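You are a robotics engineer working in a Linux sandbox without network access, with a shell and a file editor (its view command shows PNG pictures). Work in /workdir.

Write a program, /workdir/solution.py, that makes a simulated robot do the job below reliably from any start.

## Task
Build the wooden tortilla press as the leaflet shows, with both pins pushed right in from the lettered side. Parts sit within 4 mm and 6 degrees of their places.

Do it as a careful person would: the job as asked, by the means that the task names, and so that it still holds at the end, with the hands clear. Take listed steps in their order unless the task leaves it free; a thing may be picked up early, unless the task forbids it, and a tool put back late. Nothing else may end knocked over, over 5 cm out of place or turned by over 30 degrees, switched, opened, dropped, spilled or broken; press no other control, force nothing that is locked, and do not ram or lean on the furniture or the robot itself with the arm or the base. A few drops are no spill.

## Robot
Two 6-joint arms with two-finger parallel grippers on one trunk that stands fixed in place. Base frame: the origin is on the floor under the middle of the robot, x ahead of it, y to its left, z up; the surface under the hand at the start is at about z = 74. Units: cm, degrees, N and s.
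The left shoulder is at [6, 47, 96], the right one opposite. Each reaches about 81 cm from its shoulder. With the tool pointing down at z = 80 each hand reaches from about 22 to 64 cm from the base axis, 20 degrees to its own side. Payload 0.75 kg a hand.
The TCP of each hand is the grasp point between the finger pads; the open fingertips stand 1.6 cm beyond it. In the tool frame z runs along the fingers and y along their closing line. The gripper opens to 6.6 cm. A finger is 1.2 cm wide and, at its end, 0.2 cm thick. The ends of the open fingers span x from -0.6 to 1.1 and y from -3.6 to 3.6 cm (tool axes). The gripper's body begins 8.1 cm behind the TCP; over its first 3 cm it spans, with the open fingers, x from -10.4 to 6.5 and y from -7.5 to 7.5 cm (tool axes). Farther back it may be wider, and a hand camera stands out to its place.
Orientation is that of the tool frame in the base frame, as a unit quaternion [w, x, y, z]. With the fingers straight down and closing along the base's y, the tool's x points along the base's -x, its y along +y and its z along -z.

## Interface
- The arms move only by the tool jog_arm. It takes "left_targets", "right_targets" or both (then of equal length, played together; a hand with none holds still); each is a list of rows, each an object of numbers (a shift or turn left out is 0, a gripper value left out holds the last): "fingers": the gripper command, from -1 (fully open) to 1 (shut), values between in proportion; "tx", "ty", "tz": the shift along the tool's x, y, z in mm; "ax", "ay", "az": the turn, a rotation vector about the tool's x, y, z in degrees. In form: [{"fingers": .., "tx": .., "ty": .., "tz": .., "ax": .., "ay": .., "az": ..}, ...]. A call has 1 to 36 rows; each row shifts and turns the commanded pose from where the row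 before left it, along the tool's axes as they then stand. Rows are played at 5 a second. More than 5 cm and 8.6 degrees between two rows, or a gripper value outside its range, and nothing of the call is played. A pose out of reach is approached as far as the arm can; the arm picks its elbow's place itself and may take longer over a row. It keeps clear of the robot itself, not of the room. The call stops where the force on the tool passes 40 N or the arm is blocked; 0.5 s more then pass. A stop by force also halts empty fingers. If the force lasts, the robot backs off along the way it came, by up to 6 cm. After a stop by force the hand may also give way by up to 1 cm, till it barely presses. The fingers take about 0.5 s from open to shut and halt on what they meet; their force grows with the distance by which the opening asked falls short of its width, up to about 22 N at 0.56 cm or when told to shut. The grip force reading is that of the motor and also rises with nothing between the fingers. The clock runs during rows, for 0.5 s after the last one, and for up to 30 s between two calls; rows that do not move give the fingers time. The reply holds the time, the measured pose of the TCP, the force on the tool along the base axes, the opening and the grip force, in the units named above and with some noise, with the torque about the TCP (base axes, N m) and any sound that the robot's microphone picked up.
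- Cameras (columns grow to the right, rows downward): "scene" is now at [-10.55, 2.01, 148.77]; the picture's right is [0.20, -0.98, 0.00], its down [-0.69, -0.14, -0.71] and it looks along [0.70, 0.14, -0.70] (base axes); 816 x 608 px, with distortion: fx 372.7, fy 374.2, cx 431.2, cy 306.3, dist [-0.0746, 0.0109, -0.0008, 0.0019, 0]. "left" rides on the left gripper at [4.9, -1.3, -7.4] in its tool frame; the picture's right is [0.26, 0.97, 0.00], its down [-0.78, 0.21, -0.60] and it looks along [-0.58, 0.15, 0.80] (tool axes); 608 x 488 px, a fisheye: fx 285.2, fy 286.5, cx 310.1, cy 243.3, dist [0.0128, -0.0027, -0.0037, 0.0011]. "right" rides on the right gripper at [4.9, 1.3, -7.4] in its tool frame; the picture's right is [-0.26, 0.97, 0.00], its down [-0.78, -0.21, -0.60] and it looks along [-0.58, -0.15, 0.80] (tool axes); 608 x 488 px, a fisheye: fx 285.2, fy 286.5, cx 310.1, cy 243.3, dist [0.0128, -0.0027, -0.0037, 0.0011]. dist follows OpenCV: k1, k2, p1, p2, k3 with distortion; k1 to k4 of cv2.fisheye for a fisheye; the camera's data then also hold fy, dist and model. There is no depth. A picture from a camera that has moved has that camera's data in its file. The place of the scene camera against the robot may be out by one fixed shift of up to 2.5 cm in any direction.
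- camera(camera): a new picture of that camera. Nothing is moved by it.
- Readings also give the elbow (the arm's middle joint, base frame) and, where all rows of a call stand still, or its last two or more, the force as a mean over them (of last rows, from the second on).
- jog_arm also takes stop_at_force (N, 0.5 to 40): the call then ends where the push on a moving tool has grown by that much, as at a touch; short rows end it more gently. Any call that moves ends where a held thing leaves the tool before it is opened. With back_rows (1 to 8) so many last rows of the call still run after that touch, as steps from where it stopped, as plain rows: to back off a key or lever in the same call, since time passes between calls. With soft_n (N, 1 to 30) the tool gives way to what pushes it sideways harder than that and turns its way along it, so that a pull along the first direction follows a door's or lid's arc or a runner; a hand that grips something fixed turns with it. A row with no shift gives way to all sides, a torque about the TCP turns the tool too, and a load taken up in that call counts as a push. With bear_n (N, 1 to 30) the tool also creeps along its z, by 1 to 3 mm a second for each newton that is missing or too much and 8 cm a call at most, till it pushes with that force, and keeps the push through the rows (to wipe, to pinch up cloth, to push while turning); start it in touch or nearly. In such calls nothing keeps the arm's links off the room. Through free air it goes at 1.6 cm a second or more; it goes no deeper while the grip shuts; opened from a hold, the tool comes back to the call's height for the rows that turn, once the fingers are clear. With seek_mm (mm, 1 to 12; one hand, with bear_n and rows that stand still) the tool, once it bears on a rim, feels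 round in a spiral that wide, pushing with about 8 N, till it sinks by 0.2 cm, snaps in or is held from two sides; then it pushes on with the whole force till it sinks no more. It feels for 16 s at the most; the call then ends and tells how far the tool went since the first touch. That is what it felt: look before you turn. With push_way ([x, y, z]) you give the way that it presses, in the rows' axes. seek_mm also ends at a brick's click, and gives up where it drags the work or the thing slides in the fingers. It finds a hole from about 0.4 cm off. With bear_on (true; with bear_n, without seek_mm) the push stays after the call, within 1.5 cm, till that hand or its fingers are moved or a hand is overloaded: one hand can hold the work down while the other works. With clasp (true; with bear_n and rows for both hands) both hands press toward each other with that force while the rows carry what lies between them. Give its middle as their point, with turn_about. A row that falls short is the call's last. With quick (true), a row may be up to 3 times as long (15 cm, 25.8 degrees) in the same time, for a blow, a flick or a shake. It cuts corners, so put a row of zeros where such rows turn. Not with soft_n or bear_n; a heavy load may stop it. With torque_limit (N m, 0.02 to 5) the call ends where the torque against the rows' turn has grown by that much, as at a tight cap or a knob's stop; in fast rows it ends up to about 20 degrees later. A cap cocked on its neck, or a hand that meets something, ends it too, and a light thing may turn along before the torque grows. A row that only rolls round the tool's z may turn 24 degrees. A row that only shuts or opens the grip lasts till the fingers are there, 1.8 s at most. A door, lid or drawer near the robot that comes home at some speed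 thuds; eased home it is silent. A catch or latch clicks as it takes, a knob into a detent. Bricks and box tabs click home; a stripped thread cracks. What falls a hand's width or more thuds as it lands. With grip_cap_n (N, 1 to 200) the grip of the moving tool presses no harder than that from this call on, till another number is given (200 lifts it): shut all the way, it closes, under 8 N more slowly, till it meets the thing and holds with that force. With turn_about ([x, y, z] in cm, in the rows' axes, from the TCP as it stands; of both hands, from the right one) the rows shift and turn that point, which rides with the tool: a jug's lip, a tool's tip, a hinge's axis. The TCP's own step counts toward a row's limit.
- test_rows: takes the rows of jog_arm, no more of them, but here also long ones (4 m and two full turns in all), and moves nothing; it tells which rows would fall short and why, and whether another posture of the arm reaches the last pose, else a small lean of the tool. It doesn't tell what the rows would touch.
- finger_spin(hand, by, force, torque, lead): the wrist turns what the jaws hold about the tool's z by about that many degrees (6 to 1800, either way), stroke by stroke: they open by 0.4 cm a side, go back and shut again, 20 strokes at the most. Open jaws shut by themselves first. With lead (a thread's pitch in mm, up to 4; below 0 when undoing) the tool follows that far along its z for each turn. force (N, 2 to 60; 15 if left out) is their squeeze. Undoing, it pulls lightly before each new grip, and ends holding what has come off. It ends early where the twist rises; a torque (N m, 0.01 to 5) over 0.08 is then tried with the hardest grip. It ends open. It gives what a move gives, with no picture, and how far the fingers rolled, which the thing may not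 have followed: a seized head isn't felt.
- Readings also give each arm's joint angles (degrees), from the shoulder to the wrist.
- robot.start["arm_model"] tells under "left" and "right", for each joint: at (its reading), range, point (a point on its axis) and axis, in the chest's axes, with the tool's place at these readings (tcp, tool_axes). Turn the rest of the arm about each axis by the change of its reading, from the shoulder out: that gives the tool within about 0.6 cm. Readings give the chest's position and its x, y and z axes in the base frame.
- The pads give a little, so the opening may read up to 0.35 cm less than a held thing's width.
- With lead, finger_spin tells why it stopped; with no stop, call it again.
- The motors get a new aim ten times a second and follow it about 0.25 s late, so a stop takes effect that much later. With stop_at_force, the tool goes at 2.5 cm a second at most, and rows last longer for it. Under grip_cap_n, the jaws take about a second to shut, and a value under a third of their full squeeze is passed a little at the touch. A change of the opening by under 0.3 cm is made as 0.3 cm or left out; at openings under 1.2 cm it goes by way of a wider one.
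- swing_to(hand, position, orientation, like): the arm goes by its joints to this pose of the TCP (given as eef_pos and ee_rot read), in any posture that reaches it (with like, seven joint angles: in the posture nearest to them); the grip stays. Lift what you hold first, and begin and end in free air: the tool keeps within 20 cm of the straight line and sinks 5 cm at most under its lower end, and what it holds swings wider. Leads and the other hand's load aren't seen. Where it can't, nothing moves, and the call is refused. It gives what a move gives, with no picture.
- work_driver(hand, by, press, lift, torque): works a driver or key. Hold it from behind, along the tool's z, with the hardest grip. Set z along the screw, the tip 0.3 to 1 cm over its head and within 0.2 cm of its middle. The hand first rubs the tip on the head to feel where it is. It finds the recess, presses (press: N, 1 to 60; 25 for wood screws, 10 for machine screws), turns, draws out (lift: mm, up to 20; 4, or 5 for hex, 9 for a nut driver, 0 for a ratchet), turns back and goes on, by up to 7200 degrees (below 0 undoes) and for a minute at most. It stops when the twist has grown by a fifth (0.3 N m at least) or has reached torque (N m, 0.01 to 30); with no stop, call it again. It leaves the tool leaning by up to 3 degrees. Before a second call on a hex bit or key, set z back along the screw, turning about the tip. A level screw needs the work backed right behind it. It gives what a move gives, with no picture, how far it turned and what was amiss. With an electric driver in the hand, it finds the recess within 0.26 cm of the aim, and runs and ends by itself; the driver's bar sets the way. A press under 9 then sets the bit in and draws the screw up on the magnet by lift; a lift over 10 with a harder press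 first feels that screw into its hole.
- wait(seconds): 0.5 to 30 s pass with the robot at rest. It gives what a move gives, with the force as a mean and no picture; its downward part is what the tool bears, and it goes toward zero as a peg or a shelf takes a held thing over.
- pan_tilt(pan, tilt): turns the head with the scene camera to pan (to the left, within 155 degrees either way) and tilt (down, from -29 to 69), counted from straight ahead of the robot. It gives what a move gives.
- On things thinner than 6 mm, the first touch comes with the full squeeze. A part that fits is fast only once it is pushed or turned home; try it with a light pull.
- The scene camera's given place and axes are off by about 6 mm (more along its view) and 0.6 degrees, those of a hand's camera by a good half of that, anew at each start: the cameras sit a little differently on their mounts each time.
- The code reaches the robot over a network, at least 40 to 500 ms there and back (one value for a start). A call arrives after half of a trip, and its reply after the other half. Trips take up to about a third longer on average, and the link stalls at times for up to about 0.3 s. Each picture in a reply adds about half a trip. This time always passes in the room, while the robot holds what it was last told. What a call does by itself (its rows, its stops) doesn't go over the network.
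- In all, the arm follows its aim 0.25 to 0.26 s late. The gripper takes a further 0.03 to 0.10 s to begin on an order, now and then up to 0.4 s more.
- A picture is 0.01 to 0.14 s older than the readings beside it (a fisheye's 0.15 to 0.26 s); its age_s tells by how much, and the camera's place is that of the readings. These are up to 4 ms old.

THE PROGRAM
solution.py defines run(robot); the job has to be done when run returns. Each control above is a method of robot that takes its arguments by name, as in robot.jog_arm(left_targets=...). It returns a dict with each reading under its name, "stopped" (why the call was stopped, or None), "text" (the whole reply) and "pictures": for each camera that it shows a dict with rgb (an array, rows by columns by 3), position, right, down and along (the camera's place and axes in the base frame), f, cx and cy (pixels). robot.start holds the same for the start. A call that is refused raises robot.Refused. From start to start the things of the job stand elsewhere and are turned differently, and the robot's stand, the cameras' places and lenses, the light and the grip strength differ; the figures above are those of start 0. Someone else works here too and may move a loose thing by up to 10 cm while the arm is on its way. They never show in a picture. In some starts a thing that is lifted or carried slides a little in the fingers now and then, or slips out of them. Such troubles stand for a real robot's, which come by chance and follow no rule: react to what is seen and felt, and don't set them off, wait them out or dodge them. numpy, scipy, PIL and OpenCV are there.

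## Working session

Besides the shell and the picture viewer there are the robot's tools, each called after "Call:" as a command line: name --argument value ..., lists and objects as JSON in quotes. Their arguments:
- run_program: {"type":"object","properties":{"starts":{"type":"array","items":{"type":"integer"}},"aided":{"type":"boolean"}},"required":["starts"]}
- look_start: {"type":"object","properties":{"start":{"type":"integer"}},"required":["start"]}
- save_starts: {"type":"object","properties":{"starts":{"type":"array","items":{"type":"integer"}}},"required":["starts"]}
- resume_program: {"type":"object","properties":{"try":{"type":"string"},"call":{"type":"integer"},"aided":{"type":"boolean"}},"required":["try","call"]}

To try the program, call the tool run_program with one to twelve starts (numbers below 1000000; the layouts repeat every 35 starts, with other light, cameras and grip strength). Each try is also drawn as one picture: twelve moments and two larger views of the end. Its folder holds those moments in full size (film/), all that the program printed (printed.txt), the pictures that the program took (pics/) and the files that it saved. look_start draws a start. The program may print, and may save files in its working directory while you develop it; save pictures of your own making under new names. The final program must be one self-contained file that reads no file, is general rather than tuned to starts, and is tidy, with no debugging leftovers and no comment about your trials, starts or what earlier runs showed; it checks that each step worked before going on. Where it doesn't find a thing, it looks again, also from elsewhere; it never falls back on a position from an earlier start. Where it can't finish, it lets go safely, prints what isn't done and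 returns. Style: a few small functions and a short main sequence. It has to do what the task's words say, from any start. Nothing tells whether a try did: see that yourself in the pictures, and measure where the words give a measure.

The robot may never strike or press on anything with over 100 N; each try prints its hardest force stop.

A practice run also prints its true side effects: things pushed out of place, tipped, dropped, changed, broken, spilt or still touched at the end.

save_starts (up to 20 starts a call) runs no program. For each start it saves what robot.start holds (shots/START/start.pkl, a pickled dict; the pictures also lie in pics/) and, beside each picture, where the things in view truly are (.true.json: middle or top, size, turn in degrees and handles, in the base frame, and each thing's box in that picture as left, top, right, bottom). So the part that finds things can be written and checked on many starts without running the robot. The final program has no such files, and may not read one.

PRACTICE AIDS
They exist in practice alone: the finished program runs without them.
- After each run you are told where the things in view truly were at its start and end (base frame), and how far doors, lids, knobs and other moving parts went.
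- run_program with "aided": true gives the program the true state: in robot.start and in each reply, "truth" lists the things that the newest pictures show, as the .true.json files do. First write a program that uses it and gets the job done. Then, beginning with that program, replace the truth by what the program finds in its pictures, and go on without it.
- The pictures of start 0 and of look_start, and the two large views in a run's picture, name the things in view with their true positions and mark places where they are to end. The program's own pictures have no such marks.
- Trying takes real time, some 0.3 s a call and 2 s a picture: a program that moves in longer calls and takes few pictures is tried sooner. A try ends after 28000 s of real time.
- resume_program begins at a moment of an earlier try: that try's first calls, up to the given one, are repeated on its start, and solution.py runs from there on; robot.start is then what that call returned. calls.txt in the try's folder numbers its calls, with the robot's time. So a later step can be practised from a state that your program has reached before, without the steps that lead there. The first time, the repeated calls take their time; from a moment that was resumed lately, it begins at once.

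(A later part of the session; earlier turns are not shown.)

```bash
cd /workdir; cat src/g_job.py
```

```text
# ---------------------------------------------------------------- looking

def check(view, thing, enough=0.7):
    """Measures a thing on the table, searching wider if need be; it counts as lost if it isn't near its place."""
    world, doubts = view.world, [lying(0.1, 0.4), lying(1, 4), lying(1, 40)][:2 + ("post" in thing.kind)]
    thing.lost = not view.measure(thing, *doubts, enough=enough) or mistaken(view, thing, thing.pose())
    if thing is world.base and not thing.lost:
        world.lettered = np.clip(world.lettered + lettering(view), -1.5, 1.5)


def see(view, thing, enough=0.7):
    if thing.carrier:
        return see_press([view])
    check(view, thing, enough)
    if thing.lost:
        raise Trouble(f"the {thing.kind} is not where it was")


def see_held(view, arm):
    """Measures the load in the hand; False if it should show well but doesn't."""
    doubts = (0.04, 0.02, 0.04, 0.2, 0.5, 0.2), (0.5, 0.1, 0.5, 2, 8, 2)
    in_view = view.edges_seen(arm.load).mean() > 0.4
    return view.measure(arm.load, *doubts[:1 + in_view], enough=0.62) or not in_view


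def see_press(views):
    """Measures the base and the parts in it, beginning with what shows best; gives those that it saw."""
    base, seen = views[0].world.base, []
    shifts, slides = (lying(0.07, 0.3), lying(1, 4), lying(3, 12)), np.outer([0, 1.5], np.eye(6)[1])
    sights = [(view.edges_seen(t).sum(), view, t) for view in views for t in (base, *view.world.seated())]
    sights.sort(key=lambda sight: -sight[0])
    for edges, view, thing in sights:
        doubts = slides[:1 + (thing.kind == "pin")] if seen else shifts[:3 if edges > 80 else 1]
        if edges > 25 and view.measure(thing, *doubts, enough=0.65, moved=thing if seen else base):
            seen.append(thing)
    if not seen and sights[0][0] > 80:
        base.lost = True
        raise Trouble("the base is not where it was")
    return seen


def go_and_see(arm, points, azimuth, busy=()):
    """Takes the camera to where it sees these points, if there is such a place."""
    T = vantage(arm, points, azimuth, busy)
    dbg.log("vantage", arm.name, T if T is None else six(T @ DOWN))  #D
    if T is not None:
        arm.grip(OPEN)
        arm.travel(T)
    return T is not None


def views_round(world, points, azimuths):
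    """Views of some points on the base, from each hand in turn."""
    for arm in world.arms:
        arm.other().park()
        for azimuth in azimuths:
            if go_and_see(arm, put(world.base.pose(), points), azimuth * arm.side):
                yield arm.look()


def views_of_table(world):
    """Views from the head, then from the hands."""
    yield world.look(0)
    for arm, azimuth in itertools.product(world.arms, (180, 90)):
        for y in 10, 35:
            if go_and_see(arm, grid([32, 52], arm.side * (y + np.array([-10, 10])), [TABLE + 9]), arm.side * azimuth):
                yield arm.look()
        arm.park()
    yield from map(world.look, (25, -25))


def take_stock(view, enough):
    """Checks the things on the table that are in view, and searches for those that are lost."""
    world = view.world
    for thing in world.known():
        if thing.carrier is None and thing.kind != "leaflet" and view.edges_seen(thing).mean() > 0.45:
            check(view, thing, 0.65)
    for thing in world.things:
        if thing.lost:
            for other in world.known():
                view.picture.blank(other.shape, inv(view.eye()) @ other.pose())
            find(view, thing, enough)


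def survey(world):
    """Makes sure where all things are."""
    for enough in 0.74, 0.6:
        for view in views_of_table(world):
            take_stock(view, enough)
            if not any(thing.lost for thing in world.things):
                return
    raise Trouble("can't find: " + ", ".join(thing.kind for thing in world.things if thing.lost))


def get_bearings(world):
    """Each hand looks at the base from three sides, which tells the errors of its arm and the lettered side."""
    for view in views_round(world, grid([-11, 0, 11], [-8.7, 8.7], [1.5, 3]), (180, 130, 70)):
        see(view, world.base)
        for thing in world.known():
            if thing.kind not in ("base", "leaflet") and view.edges_seen(thing).mean() > 0.7:
                check(view, thing)
    world.site = world.base.pose()


def inspect(world):
    """Measures anew how all the parts sit in the press."""
    for part in world.seated():
        part.loosen(PLAY[part.kind])
    for view in views_round(world, grid([-12, 12], [-6.7, 4.5], [4, 9]), (170, 100)):
        see_press([view])
    world.inspected = True
    dbg.inspected(world)  #D


# ---------------------------------------------------------------- handling

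def take_hold(arm, thing, grasp):
    width, planned = width_in(grasp, thing.kind), thing.pose()
    arm.other().park()
    arm.grip(OPEN)
    arm.travel(raised(planned @ grasp, 6))
    see(arm.look(), thing)
    change = six(inv(planned) @ thing.pose())
    if norm(change[:3]) > 1.5 or norm(change[3:]) > 12:
        raise Trouble(f"the {thing.kind} lies otherwise than it seemed")
    arm.slide(raised(thing.pose() @ grasp, 3.5))
    see(arm.look(), thing, 0.62)
    arm.grip(width + (1.4 if thing.kind == "base" else 2))
    arm.reach(raised(thing.pose() @ grasp, 3.2), 0.2)
    arm.reach(thing.pose() @ grasp, 0.15, tries=3)
    arm.grip(0)
    dbg.log("gripped", thing.kind, arm.opening, width)  #D
    if not width - 0.5 < arm.opening < width + 0.3:
        raise Trouble(f"the fingers missed the {thing.kind}")


def pick(arm, thing, grasp):
    take_hold(arm, thing, grasp)
    arm.origin = thing.pose() @ squaring(grasp)
    thing.settle(arm.origin, (0.2, 0.15, 0.2, 1, 2, 1.5), arm, (0, 0, 0))
    arm.bear(thing)
    arm.slide(raised(arm.pose(), 3.5), speed=1.2)
    if not see_held(arm.look(), arm):
        raise Trouble(f"the {thing.kind} is not in the hand as it should be")


def release(arm):
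    arm.grip(min(arm.opening + 1.2, OPEN))
    arm.slide(raised(arm.pose(), 4.5), speed=1.2)


def let_go(arm, T, doubt, carrier=None):
    """Stops bearing and pushing, opens and withdraws; the thing is expected to stay at T."""
    arm.load.settle(T, doubt, carrier)
    arm.bear(None)
    arm.slide(arm.pose(), free=False)
    release(arm)


def carry_to(arm, T):
    """The tool pose that puts the held thing at T."""
    return T @ inv(arm.load.pose()) @ arm.pose()


def set_down(arm, spot):
    thing = arm.load
    arm.travel(carry_to(arm, raised(spot, 2.5)))
    see_held(arm.look(), arm)
    arm.reach(carry_to(arm, raised(spot, 1)), 0.2)
    arm.slide(carry_to(arm, raised(spot, -0.2)), speed=0.4, free=False)
    let_go(arm, spot, lying(0.3, 2))
    check(arm.look(), thing)


def hop(world, thing, keep_out=(), limit=np.inf):
    """Lifts a small part to a better spot, if there is one that costs less than the limit."""
    cost, arm, grasp, spot = plan_hop(world, thing, keep_out)
    if cost < limit:
        dbg.log("hop", thing.kind, arm.name, cost, limit, thing.pose()[:2, 3], spot[:2, 3], six(grasp @ DOWN))  #D
        pick(arm, thing, grasp)
        set_down(arm, spot)
    elif limit == np.inf:
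        raise Trouble(f"the {thing.kind} can't be moved to a better place")
    return cost < limit


def haul(arm, thing, grasp, poses):
    """Slides a thing that the hand holds through these poses; False if it doesn't follow."""
    arm.slide(*raised(poses @ grasp, 0.15), free=False)
    thing.settle(flat(arm.pose() @ inv(grasp)), lying(0.4, 4), pivot=(*arm.pose()[:2, 3], TABLE))
    see(arm.look(), thing, 0.6)
    slip = six(inv(thing.pose() @ grasp) @ arm.pose())
    dbg.log("  slip", slip, six(inv(poses[-1]) @ thing.pose()))  #D
    return norm(slip[:3]) < 1.5 and norm(slip[3:]) < 12


def drag(arm, thing, grasp, route):
    """Slides a thing along a route, a stretch at a time, and at last by as much as it lags behind."""
    take_hold(arm, thing, grasp)
    steps = six(inv(route[:-1]) @ route[1:])
    route = np.vstack([route[1:-1] @ pose6((steps[1:] - steps[:-1]) / 4), route[-1:]])
    if all(haul(arm, thing, grasp, route[start:start + 4]) for start in range(0, len(route), 4)):
        haul(arm, thing, grasp, route[-1:] @ inv(thing.pose()) @ route[-1])
    arm.slide(thing.pose() @ grasp, free=False)
    release(arm)
    thing.settle(flat(thing.pose()), lying(0.5, 2))
    see(arm.look(), thing)
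    dbg.log("  dragged", six(inv(route[-1]) @ thing.pose()))  #D


def shove(thing, arm, first, last, rise=0.0):
    """Pushes a thing with shut fingers, in short rising taps so that it can right itself in between."""
    reference = thing.carrier or thing
    before = reference.pose()
    arm.other().park()
    arm.grip(OPEN)
    arm.travel(raised(first, 5))
    see(arm.look(), thing)
    arm.grip(0)
    first, last = reference.pose() @ inv(before) @ np.array([first, last])
    arm.reach(raised(first, 2), 0.2)
    arm.reach(first, 0.15, tries=2, free=False)
    taps, back = between(first, last), pose(0.7 * unit((first - last)[:3, 3]) - (0, 0, rise))
    for start, end in zip([first, *back @ taps], taps):
        arm.slide(start, end, speed=0.5, free=False)
        dbg.tapped(arm, end, thing)  #D
    arm.slide(back @ last, raised(back @ last, 5), free=False)
    arm.grip(OPEN)


def rake(world, thing):
    """Pulls the plate or the lever nearer, if it can't be gripped where it lies."""
    plan = thing.kind in DRAGS and plan_rake(world, thing)
    if not plan:
        raise Trouble(f"the {thing.kind} is out of reach")
    arm, first, last = plan
    dbg.log("rake", thing.kind)  #D
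    shove(thing, arm, first, last)
    thing.settle(pose(0.4 * (last - first)[:3, 3]) @ thing.pose(), lying(2, 15))
    see(arm.look(), thing)


def make_room(world, room, *without):
    """Moves one of the lighter parts that stand in these clouds of points; False if none does."""
    for thing in sorted(world.loose(), key=lambda t: world.RANK[t.kind]):
        top = TABLE + thing.shape.top + 1.5
        low = [points[points[:, 2] < top] for points in room if points[:, 2].min() < top]
        movable = thing not in without and thing not in world.obstacles(without[0])
        if movable and covers(thing.pose(), footprint(thing), low, 1.25):
            return (relocate if thing.kind in DRAGS else hop)(world, thing, low)
    return False


def relocate(world, thing, keep_out=()):
    """Makes one move toward the spot that suits a big part best; False if no drag helps."""
    plan = plan_drag(world, thing, keep_out)
    if not plan:
        return False
    arm, grasp, route = plan
    if not make_room(world, [*put(route, thing.shape.corners), *put(route @ grasp, hand_points(5))], thing):
        dbg.log("drag", thing.kind, arm.name, six(grasp @ DOWN), *[np.r_[T[:2, 3], heading(T)] for T in route[[0, -1]]], len(route))  #D
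        drag(arm, thing, grasp, route)
    return True


def withdraw(world):
    """Puts back what a hand still holds and parks both hands, the idle one first."""
    for arm in sorted(world.arms, key=lambda a: (a.load is not None, a.time)):
        if arm.holds():
            spot = plan_hop(world, arm.load)[3] if "post" in arm.load.kind else None
            set_down(arm, arm.origin if spot is None else spot)
        if arm.load:
            arm.load.settle(arm.load.pose(), lying(1, 5))
            arm.load.lost = True
            arm.bear(None)
        if arm.shut:
            release(arm)
        arm.park()


# ---------------------------------------------------------------- putting a part in

class Insertion:
    """A held part on its way into its seat. Distances count from home along the way out."""
    NOSES = {"plate": [HOLES["plate"], (8, 0, 0)], "lever": [HOLES["lever"]], "pin": [(9.3, 0, 0)]}
    NUDGES = np.array([(0, 0, 0), (0.2, 0, 0), (-0.2, 0, 0), (0, 0, 0.2), (0, 0, -0.2), (0.35, 0, 0), (-0.35, 0, 0)])

    def __init__(self, arm, seat, tool, grasp):
        self.arm, self.seat, self.base = arm, seat, arm.world.base
        self.planned, self.home, self.goal = tool, tool, tool @ inv(grasp) @ squaring(grasp)
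        self.noses, self.nudge = np.array(self.NOSES.get(seat.kind, [(0, 0, 0.8)])), np.zeros(3)
        self.lift, self.watched = 0.1 * ("post" in seat.kind), False

    def target(self, distance):
        """Where the part should be at this distance, in line with the holes that it meets as they stand."""
        offset = sum(seat.offset(HOLES[seat.kind]) for seat in self.seat.meets[:2]) * np.array([0.5, 0.5, 0])
        return self.base.pose() @ pose(distance * self.seat.out + offset + (0, 0, self.lift)) @ self.goal

    def miss(self):
        """How far the part still is from home, and how far its nose is beside its way."""
        off = (put(self.arm.load.pose(), self.noses) - put(self.target(0), self.noses)) @ self.base.pose()[:3, :3]
        return (off @ self.seat.out).max(), norm(np.cross(off[0], self.seat.out))

    def needed(self):
        """The tool's pose on the base that puts the part home, as the part is held now."""
        return inv(self.base.pose()) @ carry_to(self.arm, self.target(0))

    def shift(self, distance, aside=0.0):
        return pose(distance * self.seat.out + self.nudge + (0, aside, 0))

    def call_watcher(self):
        """Brings the other hand's camera to where it sees the part meet the posts."""
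        arm, gate = self.arm, self.seat.gates[0]
        busy = [carry_to(arm, self.target(distance)) for distance in (0, gate / 2, gate + 3)]
        posts = [seat.part for seat in self.seat.meets if "post" in seat.kind]
        tops = [put(post.pose(), grid([-1.7, 1.7], [-1.2, 1.2], [post.shape.top - 1])) for post in posts]
        noses = put(self.target(gate), self.noses[0] + grid(*[[-2.1, 2.1]] * 3))
        azimuth = heading(self.base.pose()) + (-50 if arm.side > 0 else 210)
        self.watched = go_and_see(arm.other(), np.vstack([*tops, noses]), azimuth, [*busy, raised(busy[0], 4.5)])

    def views(self):
        return [arm.look() for arm in (self.arm, self.arm.other())[:1 + self.watched]]

    def look(self):
        """Measures the press and the part. The hand sees a pin end-on, so the watcher judges that one."""
        views, pin = self.views(), self.seat.kind == "pin"
        see_press(views)
        if not any(see_held(view, self.arm) for view in (views[::-1] if pin else views[:1])):
            raise Trouble(f"the {self.seat.kind} is not in the hand as it should be")
        if self.watched and not pin:
            views[1].measure(self.arm.load, enough=0.62)
        dbg.state(self)  #D

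    def line_up(self, distance, free):
        """Brings the part in line with its way; from then on the hand keeps to that line."""
        for attempt in range(5):
            ahead, beside = self.miss()
            if norm(six(inv(self.planned) @ self.needed())[3:]) > 15:
                raise Trouble(f"the {self.seat.kind} has turned in the fingers")
            if beside < 0.07 + 0.02 * attempt and distance - 0.2 < ahead < distance + 0.6:
                break
            nose = put(inv(self.arm.pose()) @ self.arm.load.pose(), self.noses)[0]
            T = carry_to(self.arm, self.target(np.clip(ahead, distance, distance + 0.2)))
            self.arm.reach(T, 0.09, nose, 4, free)
            self.look()
        self.home = self.needed()

    def move(self, *shifts):
        """Takes the hand through these shifts from home, and tells how far out the part then is."""
        self.arm.slide(*(self.base.pose() @ shift @ self.home for shift in shifts), speed=0.5, free=False)
        for seat in self.seat.meets:
            seat.part.jog()
        self.look()
        return self.miss()[0]

    def push(self, distance):
        """Moves the part on to this distance in short steps; where it catches, backs off and gives False."""
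        ahead = self.miss()[0]
        steps = np.linspace(ahead, distance, int(abs(ahead - distance) / 1.7) + 2)
        if all(self.move(self.shift(a), self.shift(b)) < b + 0.45 for a, b in zip(steps, steps[1:])):
            return True
        dbg.log("  CAUGHT", self.seat.name, distance)  #D
        self.move(self.shift(self.miss()[0] + 0.7))
        self.home = pose((self.needed() - self.home)[:3, 3] * abs(self.seat.out)) @ self.home
        return False

    def edge_in(self, gate, side):
        """Leads one edge of the canted part into a narrow gap, presses it to that side and straightens it."""
        edge = pose(put(self.goal, self.noses)[0] - 1.5 * self.seat.out + (0, 1.8 * side, 0))
        cant = edge @ pose(turn=13 * np.cross(self.seat.out, (0, side, 0))) @ inv(edge)
        steps = [self.shift(gate + d, side * aside) @ cant for d, aside in ((0.4, -0.3), (-0.45, -0.3), (-0.45, 0.2))]
        dbg.log("  edge in", side)  #D
        self.move(*steps, self.shift(gate - 0.55, 0.2 * side))

    def pass_gate(self, gate):
        """Moves the part into an opening, in another way each time that it catches."""
        first, narrow = gate == self.seat.gates[0], self.seat.kind != "pin" and gate < 5
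        for attempt, nudge in enumerate(self.NUDGES):
            self.nudge = np.array([0, 0, self.lift * (attempt > 2)]) if narrow else nudge
            if first or self.seat.kind == "plate":
                self.line_up(gate + 0.4, first)
            if narrow and attempt % 3:
                self.edge_in(gate, (-1) ** attempt)
            if self.push(gate - 1):
                return
        raise Trouble(f"{self.seat.name} does not go in")

    def push_home(self):
        """Goes the rest of the way; a post ends at the outer wall of its slot, which leaves most room between."""
        self.nudge = np.zeros(3)
        if not (self.push(0.8) or self.push(0.8)):
            raise Trouble(f"{self.seat.name} sticks")
        for beyond in 0.1, 0.25, 0.4, 0.6:
            if self.move(self.shift(-beyond)) < 0.12:
                break
        if self.lift:
            self.move(raised(self.shift(-beyond, 0.05 * self.seat.at[1, 3]), -0.07))

    def leave(self):
        """Lets go of the part in its seat, and sees how it sits."""
        seat, part, self.lift = self.seat, self.arm.load, 0
        ahead, seat.part = 0 if seat.kind in DRAGS else max(self.miss()[0], 0), part
        let_go(self.arm, self.target(ahead), np.multiply(PLAY[part.kind], 1 + min(ahead, 3)), self.base)
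        for other in seat.meets:
            other.part.jog()
        see_press(self.views())
        dbg.seated(self.arm.world, seat, self.goal)  #D

    def run(self):
        """Goes through all openings, or backs out. A pin is left half way, since it jams easily while it is held."""
        arm, seat = self.arm, self.seat
        arm.travel(carry_to(arm, self.target(seat.gates[0] + 1.6)))
        if seat.meets:
            self.call_watcher()
        self.look()
        try:
            for gate in seat.gates:
                self.pass_gate(gate)
            if seat.kind != "pin":
                self.push_home()
        except Trouble as trouble:
            ahead, held = self.miss()[0], arm.holds()
            if ahead > (0.8 if held and seat.kind in DRAGS else seat.gates[-1] - 0.3):
                if held:
                    arm.slide(self.base.pose() @ self.shift(seat.gates[0] + 1.5) @ self.home, speed=0.7, free=False)
                raise
            print(trouble)
            dbg.log("TROUBLE", trouble)  #D
        self.leave()


def assemble(world, seat):
    """Makes one move toward filling a seat: brings its part within reach, clears the way, or puts the part in."""
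    base = world.base.pose()
    for part in [] if world.seated() else world.loose("short post") + world.loose("tall post") + world.loose("pin"):
        if hemmed_in(world, part) and hop(world, part, world.work_room(7), 9):
            return
    room = [put(base, seat.run_in())]
    thing = min(world.loose(seat.kind),
                key=lambda t: readiness(world, t, t.pose()[None])[0] - 2 * covers(t.pose(), footprint(t), room, 1.25))
    cost, arm, grasp, tool = choose(world, thing, seat)
    if relocate(world, thing) if thing.kind in DRAGS else cost > 1.5 and hop(world, thing, room, cost - 0.7):
        return
    if not np.isfinite(cost):
        return rake(world, thing)
    room.append(np.vstack([put(base @ shift @ tool, hand_points(5)) for shift in (np.eye(4), seat.outside)]))
    if not make_room(world, room, world.base, thing):
        dbg.log("choose", seat.name, cost, arm.name, thing.pose()[:3, 3], six(grasp @ DOWN), six(tool @ DOWN))  #D
        pick(arm, thing, grasp)
        Insertion(arm, seat, tool, grasp).run()


def poke(world, seat):
    """Pushes a part that isn't yet in its place, and sees how far it went. A pin's drooping head is lifted along."""
    if seat.pushes_left == 0:
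        raise Trouble(f"{seat.name} does not go home")
    seat.pushes_left -= 1
    plan, before, after = plan_poke(world, seat), seat.offset(POKES[seat.kind]), after_poke(seat)
    dbg.log("poke", seat.name, seat.offset(seat.part.shape.middle), plan and (plan[0].name, six(plan[1] @ DOWN)[3:]))  #D
    if not plan:
        return
    world.inspected = False
    shove(seat.part, *plan, rise=0.085 * norm(before) * (seat.kind == "pin"))
    for other in seat.meets:
        other.part.jog()
    seat.expect(0.35 * before + 0.65 * after, 0.35 * abs(before - after))
    if seat.part not in see_press([plan[0].look()]):
        seat.expect(before, 0.55 * abs(before - after))
        inspect(world)
    dbg.seated(world, seat, seat.at)  #D


def place_base(world):
    """Makes one move toward the best site for the empty base; False once it is there with its lettered side known."""
    if world.lettered < 0:
        world.base.anchor, world.lettered = world.base.anchor @ about("z", 180), -world.lettered
    if relocate(world, world.base):
        return True
    if world.lettered < 0.45:
        world.site = None
        raise Trouble("can't tell the lettered side")
    return False


def next_step(world):
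    """Does what comes next; False if nothing is left to do."""
    survey(world)
    fallen = [thing for thing in world.loose() if thing.fallen()]
    seat = next((seat for seat in world.seats if seat.part is None or seat.wants_push()), None)
    if world.site is None:
        get_bearings(world)
    elif fallen:
        hop(world, fallen[0])
    elif seat and (world.seated() or not place_base(world)):
        world.site = world.base.pose()
        (poke if seat.part else assemble)(world, seat)
    elif not seat and not world.inspected:
        inspect(world)
    else:
        return seat is not None
    return True


def run(robot):
    dbg.start(robot)  #D
    world = dbg.restore(robot) or World(robot)  #D
    #F world = World(robot)
    troubles = []
    for steps_left in range(80, -1, -1):
        try:
            withdraw(world)
            dbg.checkpoint(world)  #D
            hopeless = steps_left < 3 or len(troubles) > 15 or any(troubles.count(t) > 4 for t in troubles)
            if hopeless or not next_step(world):
                break
        except (Trouble, robot.Refused) as trouble:
            print(trouble)
            dbg.log("TROUBLE", trouble)  #D
            troubles.append(str(trouble))
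    left = [seat.name for seat in world.seats if seat.part is None or seat.fault() > 1]
    print("Not done: " + ", ".join(left) if left else "The press is built.")
    dbg.finish(world)  #D
```

```bash
cd /workdir; cat src/a_geom.py src/b_vision.py
```

```text
"""Builds the wooden tortilla press: posts, plate, pin, lever, pin.

The parts are found by their colours and outlines, and a Kalman filter keeps their places
together with the errors of the arms and cameras. Units are cm and degrees; a pose is a
4 x 4 matrix, and most functions also take stacks of poses.
"""
import itertools

import cv2
import numpy as np
from numpy.linalg import inv, norm
from scipy.ndimage import grey_erosion, uniform_filter
from scipy.spatial.distance import cdist
from scipy.spatial.transform import Rotation

TABLE = 74.0
OPEN = 6.6


class Trouble(Exception):
    """A step did not go as planned."""


# ---------------------------------------------------------------- poses

def unit(v):
    return v / (norm(v, axis=-1, keepdims=True) + 1e-12)


def pose(at=(0, 0, 0), turn=(0, 0, 0)):
    at, turn = np.broadcast_arrays(np.array(at, float), np.array(turn, float))
    T = np.zeros(at.shape[:-1] + (4, 4))
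    turned = Rotation.from_rotvec(turn.reshape(-1, 3).copy(), degrees=True)
    T[..., :3, :3] = turned.as_matrix().reshape(at.shape + (3,))
    T[..., :3, 3], T[..., 3, 3] = at, 1
    return T


def pose6(v):
    return pose(v[..., :3], v[..., 3:])


def six(T):
    """Shift and rotation vector of a pose."""
    turn = Rotation.from_matrix(T[..., :3, :3].reshape(-1, 3, 3)).as_rotvec(degrees=True)
    return np.concatenate([T[..., :3, 3], turn.reshape(T.shape[:-2] + (3,))], -1)


def about(axis, degrees):
    return pose(turn=np.multiply.outer(degrees, np.eye(3)["xyz".index(axis)]))


def on_table(x, y, yaw):
    return pose(np.stack(np.broadcast_arrays(x, y, TABLE), -1)) @ about("z", yaw)


def bearing(way):
    return np.degrees(np.arctan2(way[..., 1], way[..., 0]))


def heading(T):
    return bearing(T[..., 0])


def raised(T, height):
    return pose((0, 0, height)) @ T


def flat(T):
    return on_table(T[0, 3], T[1, 3], heading(T))


def put(T, points):
    return np.asarray(points, float) @ np.swapaxes(T[..., :3, :3], -1, -2) + T[..., None, :3, 3]


def between(A, B):
    """Poses along the straight way from A to B."""
    step = six(inv(A) @ B)
    count = int(max(norm(step[:3]), norm(step[3:]) / 5)) + 1
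    return A @ pose6(np.outer(np.arange(1, count + 1) / count, step))


def grid(*axes):
    return np.stack(np.meshgrid(*axes, indexing="ij"), -1).reshape(-1, len(axes))


# ---------------------------------------------------------------- shapes

def loft(x0, x1, near, far=None):
    """A convex piece between two (y, z) sections."""
    return np.array([[(x0, *p) for p in near], [(x1, *p) for p in (near if far is None else far)]], float)


def box(x0, x1, y0, y1, z0, z1):
    return loft(x0, x1, [(y0, z0), (y1, z0), (y1, z1), (y0, z1)])


def disc(radius, z, corners=20):
    angle = np.arange(corners) * 2 * np.pi / corners
    return np.c_[radius * np.cos(angle), z + radius * np.sin(angle)]


def lathe(z, *profile):
    """Round pieces along x at height z, from (x, radius) pairs."""
    return [loft(x0, x1, disc(r0, z), disc(r1, z)) for (x0, r0), (x1, r1) in zip(profile, profile[1:])]


def bore(x, z, half_width):
    """The two rims of a pin hole."""
    return [(np.array([(x + a, s * half_width, b) for a, b in disc(0.69, z, 16)]), np.array([0.0, s, 0]))
            for s in (-1, 1)]


class Shape:
    """A solid of convex pieces, with points spread along its edges."""
    SHARP, ROUND, RIM = range(3)

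    def __init__(self, tone, pieces, rims=(), bevel=0.0, step=0.35, smooth=False):
        self.tone, self.bevel, self.smooth = tone, bevel, smooth
        self.pieces = [p.reshape(-1, 3) for p in pieces]
        self.corners = np.vstack(self.pieces)
        self.middle, self.top = (self.corners.min(0) + self.corners.max(0)) / 2, self.corners[:, 2].max()
        self.planes = np.tile([0, 0, 0, -1.0], (len(pieces), max(p.shape[1] for p in pieces) + 2, 1))
        edges = [(a, b, out, out, self.RIM) for rim, out in rims for a, b in zip(rim, np.roll(rim, -1, 0))]
        for planes, (A, B) in zip(self.planes, pieces):
            n, A2, B2 = len(A), np.roll(A, -1, 0), np.roll(B, -1, 0)
            caps = [np.cross(C[1] - C[0], C[2] - C[0]) for C in (A, B)]
            out, on = unit(np.vstack([np.cross(A2 - A, B - A), *caps])), np.vstack([A, A[0], B[0]])
            out *= np.sign(((on - (A + B).mean(0) / 2) * out).sum(1))[:, None]
            planes[:n + 2] = np.c_[out, -(out * on).sum(1)]
            for i in range(n):
                edges += [(A[i], A2[i], out[i], out[n], self.SHARP), (B[i], B2[i], out[i], out[n + 1], self.SHARP),
                          (A[i], B[i], out[(i - 1) % n], out[i], self.ROUND if n > 8 else self.SHARP)]
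        self.spread_points(edges, step)

    def spread_points(self, edges, step):
        """Samples the edges and drops the seams between pieces."""
        counts = [max(1, round(norm(e[1] - e[0]) / step)) for e in edges]
        a, b, face1, face2, kind = (np.repeat(v, counts, 0) for v in map(np.array, zip(*edges)))
        points = a + (b - a) * np.concatenate([(np.arange(c) + 0.5) / c for c in counts])[:, None]
        along = unit(b - a)
        fill = np.mean([self.inside(points + 0.02 * (np.cos(t) * face1 + np.sin(t) * np.cross(along, face1)))
                        for t in (np.arange(24) + 0.5) * np.pi / 12], 0)
        keep = (kind == self.RIM) | np.where(kind == self.ROUND, fill < 0.55, (abs(fill - 0.5) > 0.1) & (fill < 0.9))
        self.points, self.along, self.face1, self.face2, self.kind, self.hollow = (
            v[keep] for v in (points, along, face1, face2, kind, fill > 0.55))

    def inside(self, points):
        return ((self.planes[..., :3] @ points.T + self.planes[..., 3:]).max(1) < 0).any(0)

    def hides(self, eye, points, shrink=0.02):
        """Which points lie behind the solid, seen from the eye."""
        rate = self.planes[..., :3] @ (points - eye).T
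        rate = np.where(abs(rate) < 1e-9, 1e-9, rate)
        t = -(self.planes[..., :3] @ eye + self.planes[..., 3] + shrink)[..., None] / rate
        return (np.where(rate < 0, t, 0).max(1).clip(0) < np.where(rate > 0, t, 1).min(1).clip(None, 1)).any(0)

    def seen(self, eye):
        """The edge points that the eye sees: places, directions, outward ways, and which are on the contour."""
        ray = unit(eye - self.points)
        lit1, lit2 = (self.face1 * ray).sum(1), (self.face2 * ray).sum(1)
        sharp, contour = self.kind == self.SHARP, (lit1 * lit2 < 0) & ~self.hollow
        ok = np.where(self.kind == self.ROUND, contour, np.maximum(lit1, lit2) > 0.12) | self.hollow & sharp
        ok[ok] = ~self.hides(eye, self.points[ok])
        corner = (self.face1 + self.face2) / (1 + (self.face1 * self.face2).sum(1))[:, None]
        out = unit(np.cross(self.along, ray))
        out *= np.where((corner * out).sum(1) < 0, -1, 1)[:, None]
        if self.smooth:
            ok[ok] = ~self.hides(eye, eye + 3 * (self.points + 0.04 * out - eye)[ok], 0)
        rounding = (np.where(contour[:, None], out, unit(corner)) - corner) * (sharp & ~self.hollow)[:, None]
        return (self.points + self.bevel * rounding)[ok], self.along[ok], out[ok], contour[ok]


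def base_shape():
    pieces = [box(-12, 12, -8.5, 8.5, 0, 1.2), box(-8.2, 8.2, -8.5, 8.5, 1.2, 2.8)]
    for x0, x1 in (-12, -8.2), (8.2, 12):
        pieces.append(loft(x0, x1, [(-1.45, 1.2), (1.45, 1.2), (1.95, 2.8), (-1.95, 2.8)]))
        pieces += [loft(x0, x1, [(s * 4.85, 1.2), (s * 8.5, 1.2), (s * 8.5, 2.8), (s * 4.35, 2.8)]) for s in (-1, 1)]
    return Shape("dark", pieces, bevel=0.1)


def post_shape(height):
    foot = loft(-1.6, 1.6, [(-1.6, 0), (1.6, 0), (1.1, 1.6), (-1.1, 1.6)])
    return Shape("light", [foot, box(-1.6, 1.6, -1.1, 1.1, 1.6, height)], bore(0, height - 2, 1.1), 0.04, 0.25)


def finger_shape(opening, sections):
    """Both fingers in the tool frame, from sections (z, x from, x to, thickness)."""
    pieces = []
    for s in -1, 1:
        rings = [[(x, s * (opening / 2 + y), z) for x, y in ((x0, 0), (x1, 0), (x1, thick), (x0, thick))]
                 for z, x0, x1, thick in sections]
        pieces += [np.array(pair) for pair in zip(rings, rings[1:])]
    return Shape("black", pieces, step=0.25)


FINGER = [(1.58, -0.11, 0.89, 0.09), (-2, -0.73, 1.83, 0.92), (-4, -1.2, 2.6, 3.6), (-8, -2, 2.6, 3.6)]
GRIPPER = Shape("black", [box(-4, 6.5, -7.5, 7.5, -12, -7), box(-4, 4, -4, 4, -24, -12)], step=9)
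SHAPES = {
    "base": base_shape(),
    "short post": post_shape(7.3),
    "tall post": post_shape(10.1),
    "plate": Shape("dark", [box(-8, 8, -8, 8, 0, 2.2), box(-11.4, 6, -1.95, 1.95, 2.2, 5.2)],
                   bore(-9.8, 3.7, 1.95), 0.12),
    "lever": Shape("light", [box(-5.55, 12.95, -1.95, 1.95, 0, 2.6)]
                   + lathe(1.3, (-12.95, 1), (-12.6, 1.25), (-7.2, 1.05), (-5.55, 1.2)), bore(11.35, 1.3, 1.95), 0.03),
    "pin": Shape("dark", lathe(0, (-2, 0.85), (-1.75, 1.09), (0, 1.09)) + lathe(0, (0, 0.6), (8.6, 0.6), (9.3, 0.28)),
                 step=0.25, smooth=True),
    "pin rest": Shape("light", [box(-5.5, 5.5, -3, 3, 0, 1.6)]),
    "leaflet": Shape("grey", [np.array([[(x, y, z) for x, z in ((0, 0), (0.3, 0), (13.7, 26.5), (13.4, 26.5))]
                                         for y in (-21, 21)], float)], step=1),
}
RESTS = {kind: [np.eye(4)] for kind in SHAPES} | {
    "pin": [pose((0, 0, 2.2)), pose((0, 0, 1.1), (0, 3.4, 0))],
    **{kind: [np.eye(4), pose((0, 0, 1.6), (0, 90, 0)), pose((0, 0, 1.6), (90 + tilt, 0, 0))]
       for kind, tilt in (("short post", 3.9), ("tall post", 2.8))}}
HOLES = {"short post": (0, 0, 5.3), "tall post": (0, 0, 8.1), "plate": (-9.8, 0, 3.7), "lever": (11.35, 0, 1.3)}
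PLAY = {"short post": (0.12, 0.08, 0.03, 1, 0.5, 1.2), "tall post": (0.12, 0.08, 0.03, 1, 0.5, 1.2),
        "plate": (0.12, 0.1, 0.01, 0.05, 0.05, 1), "lever": (0.15, 0.15, 0.01, 0.05, 0.05, 1.2),
        "pin": (0.1, 0.2, 0.05, 0.6, 0.6, 0.6)}
MASS = {"plate": 0.46, "lever": 0.14, "tall post": 0.045, "short post": 0.035, "pin": 0.015}


# ---------------------------------------------------------------- pictures

def sample(image, pixels):
    count = pixels.size // 2
    rows = np.resize(pixels.astype(np.float32), (count // 512 + 1, 512, 2))
    values = cv2.remap(image, rows, None, cv2.INTER_LINEAR, borderMode=cv2.BORDER_REPLICATE)
    return values.reshape(-1, *image.shape[2:])[:count].reshape(pixels.shape[:-1] + image.shape[2:])


def step_up(x):
    return 0.5 + 0.5 * np.tanh(x)


class Picture:
    """A picture with its lens, and maps of the tones that the things have against the table's colour."""

    def __init__(self, data, table_colour=None):
        self.data, self.size = data, np.array(data["rgb"].shape[1::-1])
        self.pose = pose(data["position"])
        self.pose[:3, :3] = Rotation.from_matrix(np.c_[data["right"], data["down"], data["along"]]).as_matrix()
        rgb = cv2.GaussianBlur(data["rgb"].astype(np.float32), (0, 0), 0.6)
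        self.colours = rgb @ np.float32([[1 / 3, 2, 0], [1 / 3, -2, 2], [1 / 3, 0, -2]])
        logs = np.log(cv2.GaussianBlur(rgb, (0, 0), 0.6) + 4) @ np.float32([[1, 0, 0], [-1, 1, 1], [0, -1, 0]])
        self.table_colour = self.find_table_colour(logs) if table_colour is None else table_colour
        red, yellow, bright = np.moveaxis(logs - self.table_colour, -1, 0)
        wood, dark = step_up((red + yellow - 0.24) / 0.08), step_up((red - yellow - 0.06) / 0.06)
        grey = (1 - wood) * step_up((red + yellow + 0.3) / 0.04) * step_up((bright + 0.9) / 0.1)
        paper, black = step_up((-red - yellow - 0.08) / 0.03), step_up((-bright - 1.1) / 0.2)
        self.cream = bright - 3 * red
        self.tones = {"dark": wood * np.maximum(dark, black), "light": wood * (1 - dark),
                      "grey": grey * (0.7 + 0.3 * paper), "black": (1 - wood) * black}

    def find_table_colour(self, logs):
        points = put(inv(self.pose), grid(np.arange(36, 64), np.arange(-35, 45), [TABLE]))
        values = sample(logs, self.pixels(points[self.shows(points)]))
        return np.median(values[values[:, 2] > np.percentile(values[:, 2], 65)], 0)

    def pixels(self, points):
        """Where points (camera frame) lie in the picture."""
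        k, (x, y, z) = self.data["dist"], np.moveaxis(points, -1, 0)
        if self.data["model"] == "fisheye":
            r = np.hypot(x, y) + 1e-9
            angle = np.arctan2(r, z)
            scale = angle * np.polyval([*k[3::-1], 1], angle ** 2) / r
            u, v = x * scale, y * scale
        else:
            x, y = x / z, y / z
            r2 = x * x + y * y
            scale = np.polyval([k[4], k[1], k[0], 1], r2) + 2 * (k[2] * y + k[3] * x)
            u, v = x * scale + k[3] * r2, y * scale + k[2] * r2
        return np.stack([u * self.data["f"] + self.data["cx"], v * self.data["fy"] + self.data["cy"]], -1)

    def shows(self, points, others=()):
        """Which points are in the picture and not behind the other (shape, pose) pairs."""
        pixels = self.pixels(points)
        ok = ((pixels > 4) & (pixels < self.size - 5)).all(-1) & (points[..., 2] > 0.5 * norm(points, axis=-1))
        for shape, T in others:
            ok[ok] = ~shape.hides(inv(T)[:3, 3], put(inv(T), points[ok]), -0.1)
        return ok

    def outline(self, shape, T, others):
        """The visible edge points of a shape at T: pixels, normals, and pixels moved per cm and degree."""
        points, along, _, contour = shape.seen(inv(T)[:3, 3])
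        ok = self.shows(put(T, points), others)
        if shape.tone == "black":
            ok &= contour & (points[:, 2] > FINGER[1][0] + 0.05)
        points, along = points[ok], along[ok]
        pixels = self.pixels(put(T, points))
        rates = np.stack([self.pixels(put(T, points + 1e-3 * e)) - pixels for e in np.eye(3)], -1) / 1e-3
        normals = unit(np.einsum("nij,nj->ni", rates, along))[:, ::-1] * (1, -1)
        shift = np.einsum("ni,nij->nj", normals, rates)
        return pixels, normals, np.c_[shift, np.radians(np.cross(points, shift))]

    def edges_near(self, pixels, normals, reach):
        """Offsets and strengths of the colour steps along each normal."""
        steps = np.arange(-reach - 1, reach + 1.01, 0.5)
        line, side = pixels[:, None] + steps[:, None] * normals[:, None], normals[:, None, ::-1] * (1.2, -1.2)
        colours = sum(sample(self.colours, line + s * side) for s in (-1, 0, 1)) / 3
        slope = norm(colours[:, 2:] - colours[:, :-2], axis=2)
        a, b, c = slope[:, :-2], slope[:, 1:-1], slope[:, 2:]
        strength = np.clip(b / (0.15 * colours[:, 2:-2, 0] + 4) - 0.15, 0, 1) ** 1.5
        return steps[2:-2] + 0.25 * np.clip((a - c) / (a - 2 * b + c - 1e-6), -1, 1), strength * (b > a) * (b >= c)

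    def blank(self, shape, T):
        """Takes a thing that is known off the map of its tone."""
        for piece in shape.pieces:
            corners = cv2.convexHull(np.int32(self.pixels(put(T, piece)).round()))
            cv2.fillConvexPoly(self.tones[shape.tone], corners, 0)

    def contrast(self, shape, poses, others=(), band=4.0):
        """For poses near the first one: how well the shape's tone ends at its contour (1 at best)."""
        eye = inv(poses[0])[:3, 3]
        points, _, out, contour = shape.seen(eye)
        out = out * band / self.data["f"] * norm(points - eye, axis=1)[:, None]
        ok = contour & self.shows(put(poses[0], points), others)
        ok[ok] = ~shape.hides(eye, (eye + 3 * (points + out - eye))[ok])
        ok = np.flatnonzero(ok)[::ok.sum() // 70 + 1]
        if len(ok) < 6:
            return np.zeros(len(poses))
        inner, outer = (sample(self.tones[shape.tone], self.pixels(put(poses, (points + s * out)[ok])))
                        for s in (-1, 1))
        return (inner - outer).mean(1)


def snap(picture, shape, T, prior, others, error, spreads):
    """Draws a shape's edges onto the picture's. Gives the score, the error of T and its covariance."""
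    weight = inv(prior)
    for spread in spreads:
        pixels, normals, rates = picture.outline(shape, T @ pose6(error), others)
        if len(pixels) < 15:
            return 0.0, error, prior
        offsets, strengths = picture.edges_near(pixels, normals, int(2.5 * spread + 1))
        step = np.zeros(6)
        for _ in range(5):
            misses = offsets - (rates @ step)[:, None]
            shares = strengths * np.exp(-0.5 * (misses / spread) ** 2)
            shares /= shares.sum(1, keepdims=True) + 0.05
            information = rates.T @ (rates * shares.sum(1)[:, None]) / (2 * spread ** 2) + weight
            pull = rates.T @ (shares * misses).sum(1) / (2 * spread ** 2) - weight @ (error + step)
            step += np.linalg.solve(information, pull)
        error = six(pose6(error) @ pose6(step))
    return shares.sum(1).mean() - 0.002 * error @ weight @ error, error, inv(information)


def fit(picture, shape, T, prior, others=(), wide=True):
    """The best match of a shape that is expected at T (camera frame) with this covariance."""
    rates = picture.outline(shape, T, others)[2]
    doubt = np.sqrt(np.einsum("ni,ij,nj->", rates, prior, rates) / max(len(rates), 1))
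    seeds = np.zeros((1, 6))
    if wide and doubt > 3.5:
        random, root = np.random.default_rng(0), np.linalg.cholesky(prior).T
        for scale, band, keep in (1.2, 6, 40), (0.3, 4, 20), (0.1, 3, 4):
            draws = seeds[random.integers(len(seeds), size=1500)] + scale * random.normal(size=(1500, 6)) @ root
            scores = picture.contrast(shape, T @ pose6(np.vstack([np.zeros(6), draws])), others, band)[1:]
            seeds = draws[np.argsort(0.003 * ((draws @ inv(root)) ** 2).sum(1) - scores)[:keep]]
        spans, axes = np.linalg.eigh(prior[:3, :3])
        line = np.outer(np.linspace(-2, 2, 10), np.r_[axes[:, 2], 0, 0, 0]) * np.sqrt(spans[2])
        seeds = np.vstack([np.zeros(6), seeds, line[:10 * (spans[2] > 5 * spans[1])]])
    tries = [snap(picture, shape, T, prior, others, seed, spreads) for i, seed in enumerate(seeds)
             for spreads in ((2.5, 1.5, 1), (6, 4, 2.5, 1.5, 1))[:2 if i < 2 else 1]]
    return snap(picture, shape, T, prior, others, max(tries, key=lambda t: t[0])[1], (1, 0.8))
```

```bash
cd /workdir; cat src/c_world.py src/e_survey.py
```

```text
# ---------------------------------------------------------------- what is where

class Belief:
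    """A Kalman filter over small errors, six numbers to a block."""

    def __init__(self):
        self.x, self.P = np.zeros(0), np.zeros((0, 0))

    def block(self, sigma):
        self.x, self.P = np.pad(self.x, (0, 6)), np.pad(self.P, (0, 6))
        block = slice(len(self.x) - 6, len(self.x))
        self.loosen(block, sigma)
        return block

    def loosen(self, block, sigma):
        self.P[block, block] += np.diag(np.square(sigma))

    def fade(self, block, sigma, keep=0.0):
        """Forgets all but a share of what is known about a block."""
        self.x[block] *= keep
        self.P[block] *= keep
        self.P[:, block] *= keep
        self.loosen(block, np.multiply(sigma, np.sqrt(1 - keep ** 2)))

    def expect(self, pose_of):
        """A pose that depends on the state, its Jacobian and its covariance."""
        T = pose_of(self.x)
        J = six(inv(T) @ pose_of(self.x + 1e-3 * np.eye(len(self.x)))).T / 1e-3
        return T, J, J @ self.P @ J.T + np.diag(np.square([0.02] * 3 + [0.1] * 3))

    def learn(self, J, prior, error, covariance):
        gain = self.P @ J.T @ inv(prior)
        self.x += gain @ error
        self.P += gain @ (covariance - prior) @ gain.T


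def lying(shift, turn):
    """The doubt about a thing that rests on a level surface."""
    return np.array([shift, shift, 0.003, 0.02, 0.02, turn])


class Thing:
    """A thing that is on the table, on another thing or in a hand."""

    def __init__(self, belief, kind):
        self.belief, self.kind, self.shape = belief, kind, SHAPES[kind]
        self.block = belief.block(np.zeros(6))
        self.carrier = self.anchor = self.pivot = None
        self.lost = True

    def settle(self, T, sigma, carrier=None, pivot=None):
        """Takes the thing to be at T; its doubt is about the pivot, in the carrier's axes."""
        self.carrier, self.anchor = carrier, T if carrier is None else inv(carrier.pose()) @ T
        self.pivot = pose(self.anchor[:3, 3] if pivot is None else pivot)
        self.belief.fade(self.block, sigma)
        self.lost = False

    def loosen(self, sigma):
        self.belief.loosen(self.block, sigma)

    def jog(self):
        """Allows for a touch, which may shift a part within the play of its seat."""
        self.belief.fade(self.block, PLAY[self.kind], 0.8)

    def pose(self, x=None):
        x = self.belief.x if x is None else x
        T = self.pivot @ pose6(x[..., self.block]) @ inv(self.pivot) @ self.anchor
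        return T if self.carrier is None else self.carrier.pose(x) @ T

    def fallen(self):
        return "post" in self.kind and self.pose()[2, 2] < 0.7

    def pieces(self):
        """The room that the thing takes up, as convex pieces."""
        steps = [box(0.5 * z - 0.5, 20, -21, 21, 0, z).reshape(-1, 3) for z in np.arange(1.5, 28, 1.5)]
        T = self.pose()
        return [put(T, piece) for piece in (steps if self.kind == "leaflet" else self.shape.pieces)]


class View:
    """A picture in which things can be measured; eye_of gives the camera's pose for a state."""

    def __init__(self, world, picture, eye_of, screens=()):
        self.world, self.picture, self.eye_of, self.screens = world, picture, eye_of, list(screens)
        dbg.view(self)  #D

    def eye(self):
        return self.eye_of(self.world.belief.x)

    def others(self, *without):
        to_eye = inv(self.eye())
        return self.screens + [(t.shape, to_eye @ t.pose()) for t in self.world.known() if t not in without]

    def edges_seen(self, thing):
        """For each edge point of a thing that faces the camera, whether it shows."""
        T = inv(self.eye()) @ thing.pose()
        return self.picture.shows(put(T, thing.shape.seen(inv(T)[:3, 3])[0]), self.others(thing))

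    def measure(self, thing, *doubts, enough=0.7, wide=True, moved=None):
        """Fits a thing, with each doubt about it or about the moved thing till it fits well; learns from a good fit."""
        belief, before, fits = self.world.belief, self.world.belief.P, []
        for doubt in doubts or [np.zeros(6)]:
            belief.P = before.copy()
            (moved or thing).loosen(doubt)
            T, J, prior = belief.expect(lambda x: inv(self.eye_of(x)) @ thing.pose(x))
            score, error, covariance = fit(self.picture, thing.shape, T, prior, self.others(thing), wide)
            dbg.fitted(self, thing, T, error, covariance, score, enough)  #D
            fits.append((score - 0.03 * len(fits), belief.P, J, prior, error, covariance))
            if score > 0.8:
                break
        score, loosened, *result = max(fits, key=lambda f: f[0])
        belief.P = loosened if score > enough else before
        if score > enough:
            belief.learn(*result)
        return bool(score > enough)


class Relief:
    """A height map of convex pieces on the table, widened by a margin."""
    CELL, CORNER, CELLS = 0.25, np.array([0, -90]), (440, 720)
    PLATFORM = box(0, 19, -89, 89, 0, 83).reshape(-1, 3)

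    def __init__(self, pieces, margin):
        self.map = np.full(self.CELLS, TABLE, np.float32)
        for piece in sorted([self.PLATFORM, *pieces], key=lambda p: p[:, 2].max()):
            hull = cv2.convexHull(np.int32((piece[:, :2] - self.CORNER) / self.CELL)[:, ::-1].copy())
            cv2.fillConvexPoly(self.map, hull, piece[:, 2].max() + margin / 2)
        size = 2 * round(margin / self.CELL) + 1
        self.map = cv2.dilate(self.map, cv2.getStructuringElement(cv2.MORPH_ELLIPSE, (size, size)))

    def height(self, points):
        cells = np.clip(np.int32((points[..., :2] - self.CORNER) / self.CELL), 0, np.subtract(self.CELLS, 1))
        return self.map[cells[..., 0], cells[..., 1]]

    def gap(self, poses, points):
        """How far the lowest of the points stays above the map, for each pose."""
        batches = np.array_split(poses.reshape(-1, 4, 4), poses.size * len(points) // 1000000 + 1)
        gaps = [(placed[..., 2] - self.height(placed)).min(-1) for placed in (put(T, points) for T in batches)]
        return np.concatenate(gaps).reshape(poses.shape[:-2])


# ---------------------------------------------------------------- the table as a whole

def pieces_of(things):
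    return [piece for thing in things for piece in thing.pieces()]


def find_table(picture):
    """The nearest and the farthest corner of the table top."""
    xs, ys = np.arange(20, 110), np.arange(-80, 85)
    points = put(inv(picture.pose), grid(xs, ys, [TABLE]))
    grey = sample(picture.tones["grey"], picture.pixels(points)) > 0.45
    grey = cv2.morphologyEx(np.uint8(grey & picture.shows(points)).reshape(len(xs), -1), cv2.MORPH_OPEN, np.ones((4, 4)))
    patches = cv2.connectedComponentsWithStats(grey)[2][1:]
    y, x, width, depth, _ = patches[patches[:, 4].argmax()]
    return np.array([[xs[x], ys[y]], [xs[x] + depth, ys[y] + width]])


class World:
    RANK = {"base": 3, "plate": 2, "lever": 2, "tall post": 1, "short post": 1}

    def __init__(self, robot):
        self.robot, self.belief, self.seats = robot, Belief(), make_seats()
        self.arms = [Arm(self, "left"), Arm(self, "right")]
        self.things = [Thing(self.belief, kind) for kind in (
            "base", "leaflet", "pin rest", "plate", "lever", *["tall post", "short post", "pin"] * 2)]
        self.base, self.site, self.table, self.lettered, self.inspected = self.things[0], None, None, 0.0, False
        self.head = self.belief.block([1.5, 1.5, 1.5, 0.5, 0.5, 0.5])

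    def look(self, pan):
        """A view from the scene camera."""
        self.robot.pan_tilt(pan=pan, tilt=42)
        picture = Picture(dbg.truth(self.robot.camera(camera="scene"))["pictures"]["scene"])
        self.belief.loosen(self.head, [0.1, 0.1, 0.1, 0.05, 0.05, 0.05])
        if self.table is None:
            self.table = find_table(picture)
        return View(self, picture, lambda x: pose(x[..., self.head][..., :3]) @ picture.pose
                    @ pose(turn=x[..., self.head][..., 3:]))

    def known(self):
        return [t for t in self.things if not t.lost and not getattr(t.carrier, "lost", False)]

    def loose(self, kind=None):
        """The parts of a kind that lie on the table; without a kind, all that may be cleared away."""
        return [t for t in self.known() if t.carrier is None and (t.kind == kind if kind else t.kind in self.RANK)]

    def seated(self):
        return [seat.part for seat in self.seats if seat.part]

    def obstacles(self, thing):
        """What must not be moved to make way for a thing."""
        return [t for t in self.known() if t is not thing and t.carrier is None
                and self.RANK.get(t.kind, 9) >= self.RANK.get(thing.kind, 0)]

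    def work_room(self, margin):
        """The room that the base takes up at its site, and that the posts need at its ends."""
        return [put(self.site, box(-x, x, -y, y, 0, 3).reshape(-1, 3)) for x, y in np.add([(12, 8.5), (17, 5)], margin)]

    def relief(self, margin, *without):
        return Relief(pieces_of(t for t in self.known() if t not in without), margin)

    def reliefs(self, *without):
        return [self.relief(margin, *without) for margin in (0.25, 1.5)]

    def fixed_reliefs(self, *without):
        """The reliefs of the things that are never cleared away."""
        return self.reliefs(*self.loose(), *self.seated(), *without)


def candidates(view, thing, rest):
    """The spots at which a thing, lying in this way on the table or on the base, best matches its tone."""
    picture, shape, world, to_eye = view.picture, thing.shape, view.world, inv(view.eye())
    step, middle, found = {"pin": 0.5, "leaflet": 2}.get(thing.kind, 1), put(rest, [shape.middle])[0], []
    cells = grid(*(np.arange(*ends, step) for ends in world.table.T + [(2, 0), (4, -4)]), [0.0])
    cells[:, 2] = Relief(pieces_of(t for t in world.known() if t is world.base), 0).height(cells) + middle[2]
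    middles = put(to_eye, cells)
    ok = sample(cv2.blur(picture.tones[shape.tone], (5, 5)), picture.pixels(middles)) > 0.3
    ok[ok] = picture.shows(middles[ok], view.others(thing))
    for tile in np.unique(cells[ok] // 15, axis=0):
        here = ok & (cells // 15 == tile).all(1)
        band = 0.9 * step * picture.data["f"] / norm(middles[here][0])
        for yaw in range(-36, 37 if thing.kind == "leaflet" else 324, 12):
            poses = pose(cells[here], (0, 0, yaw)) @ pose(-middle) @ rest
            scores = picture.contrast(shape, to_eye @ poses, band=band)
            found.append((scores.max(), poses[scores.argmax()]))
    return [T for _, T in sorted(found, key=lambda f: -f[0])[:10]]


def match(view, thing, T, shape):
    """Draws a shape onto the picture from a thing's rough pose on the table: how well it then fits, and its pose."""
    to_eye, others, axes = inv(view.eye()), view.others(thing), np.kron(np.eye(2), T[:3, :3])
    prior = axes.T @ np.diag(np.square(lying(0.8, 8))) @ axes
    edges, error, _ = snap(view.picture, shape, to_eye @ T, prior, others, np.zeros(6), (2.5, 1.5, 1))
    T = T @ pose6(error)
    tone = view.picture.contrast(shape, (to_eye @ T)[None], others, 2)[0]
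    return (edges + tone) / 2, T


def mistaken(view, thing, T):
    """Whether a post of the other length fits better, with its foot or its top at the same spot of the picture."""
    if "post" not in thing.kind:
        return False
    rival = SHAPES["tall post" if thing.kind == "short post" else "short post"]
    top, rival_top = put(T, [(0, 0, thing.shape.top), (0, 0, rival.top)])
    ray = top - view.eye()[:3, 3]
    shift = top - rival_top + ray * (rival_top - top)[2] / ray[2]
    best = max(match(view, thing, U, rival)[0] for U in (T, pose(shift) @ T))
    dbg.log("      rival", thing.kind, best, "own", match(view, thing, T, thing.shape)[0])  #D
    return best > max(match(view, thing, T, thing.shape)[0] + 0.06, 0.6)


def find(view, thing, enough):
    """Searches the whole table for a thing; the base keeps its lettered side."""
    found = [(score - 0.05 * min(i, 1), T) for i, rest in enumerate(RESTS[thing.kind])
             for score, T in (match(view, thing, T, thing.shape) for T in candidates(view, thing, rest))]
    dbg.found(view, thing, found)  #D
    for score, T in sorted(found, key=lambda f: -f[0]):
        if score > enough * (0.6 if thing.kind == "leaflet" else 1) and not mistaken(view, thing, T):
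            turned = thing.kind == "base" and thing.anchor is not None and T[:3, 0] @ thing.pose()[:3, 0] < 0
            thing.settle(T @ about("z", 180 * turned), lying(5, 10))
            thing.lost = not view.measure(thing, enough=0.3, wide=False)
            return


def lettering(view):
    """How much more the base's -y side looks lettered than its +y side: the label is paler than the wood."""
    T, evidence = inv(view.eye()) @ view.world.base.pose(), 0
    for side in -1, 1:
        spots = grid(np.arange(-11, 11.1, 0.5), [8.52 * side], [0.8, 1.2, 1.6, 2.0])
        points = put(T, spots)
        shown = view.picture.shows(points, view.others(view.world.base))
        cream = sample(view.picture.cream, view.picture.pixels(points))
        label, ends = cream[shown & (abs(spots[:, 0]) < 6)], cream[shown & (abs(spots[:, 0]) > 7)]
        if len(label) > 30 and len(ends) > 20 and unit(-points.mean(0)) @ T[:3, 1] * side > 0.25:
            paler = np.percentile(label, 60) - np.percentile(ends, 60)
            dbg.log("  label", side, paler, unit(-points.mean(0)) @ T[:3, 1] * side)  #D
            evidence -= side * np.clip(paler - 0.36, -0.3, 0.3)
    return evidence
```

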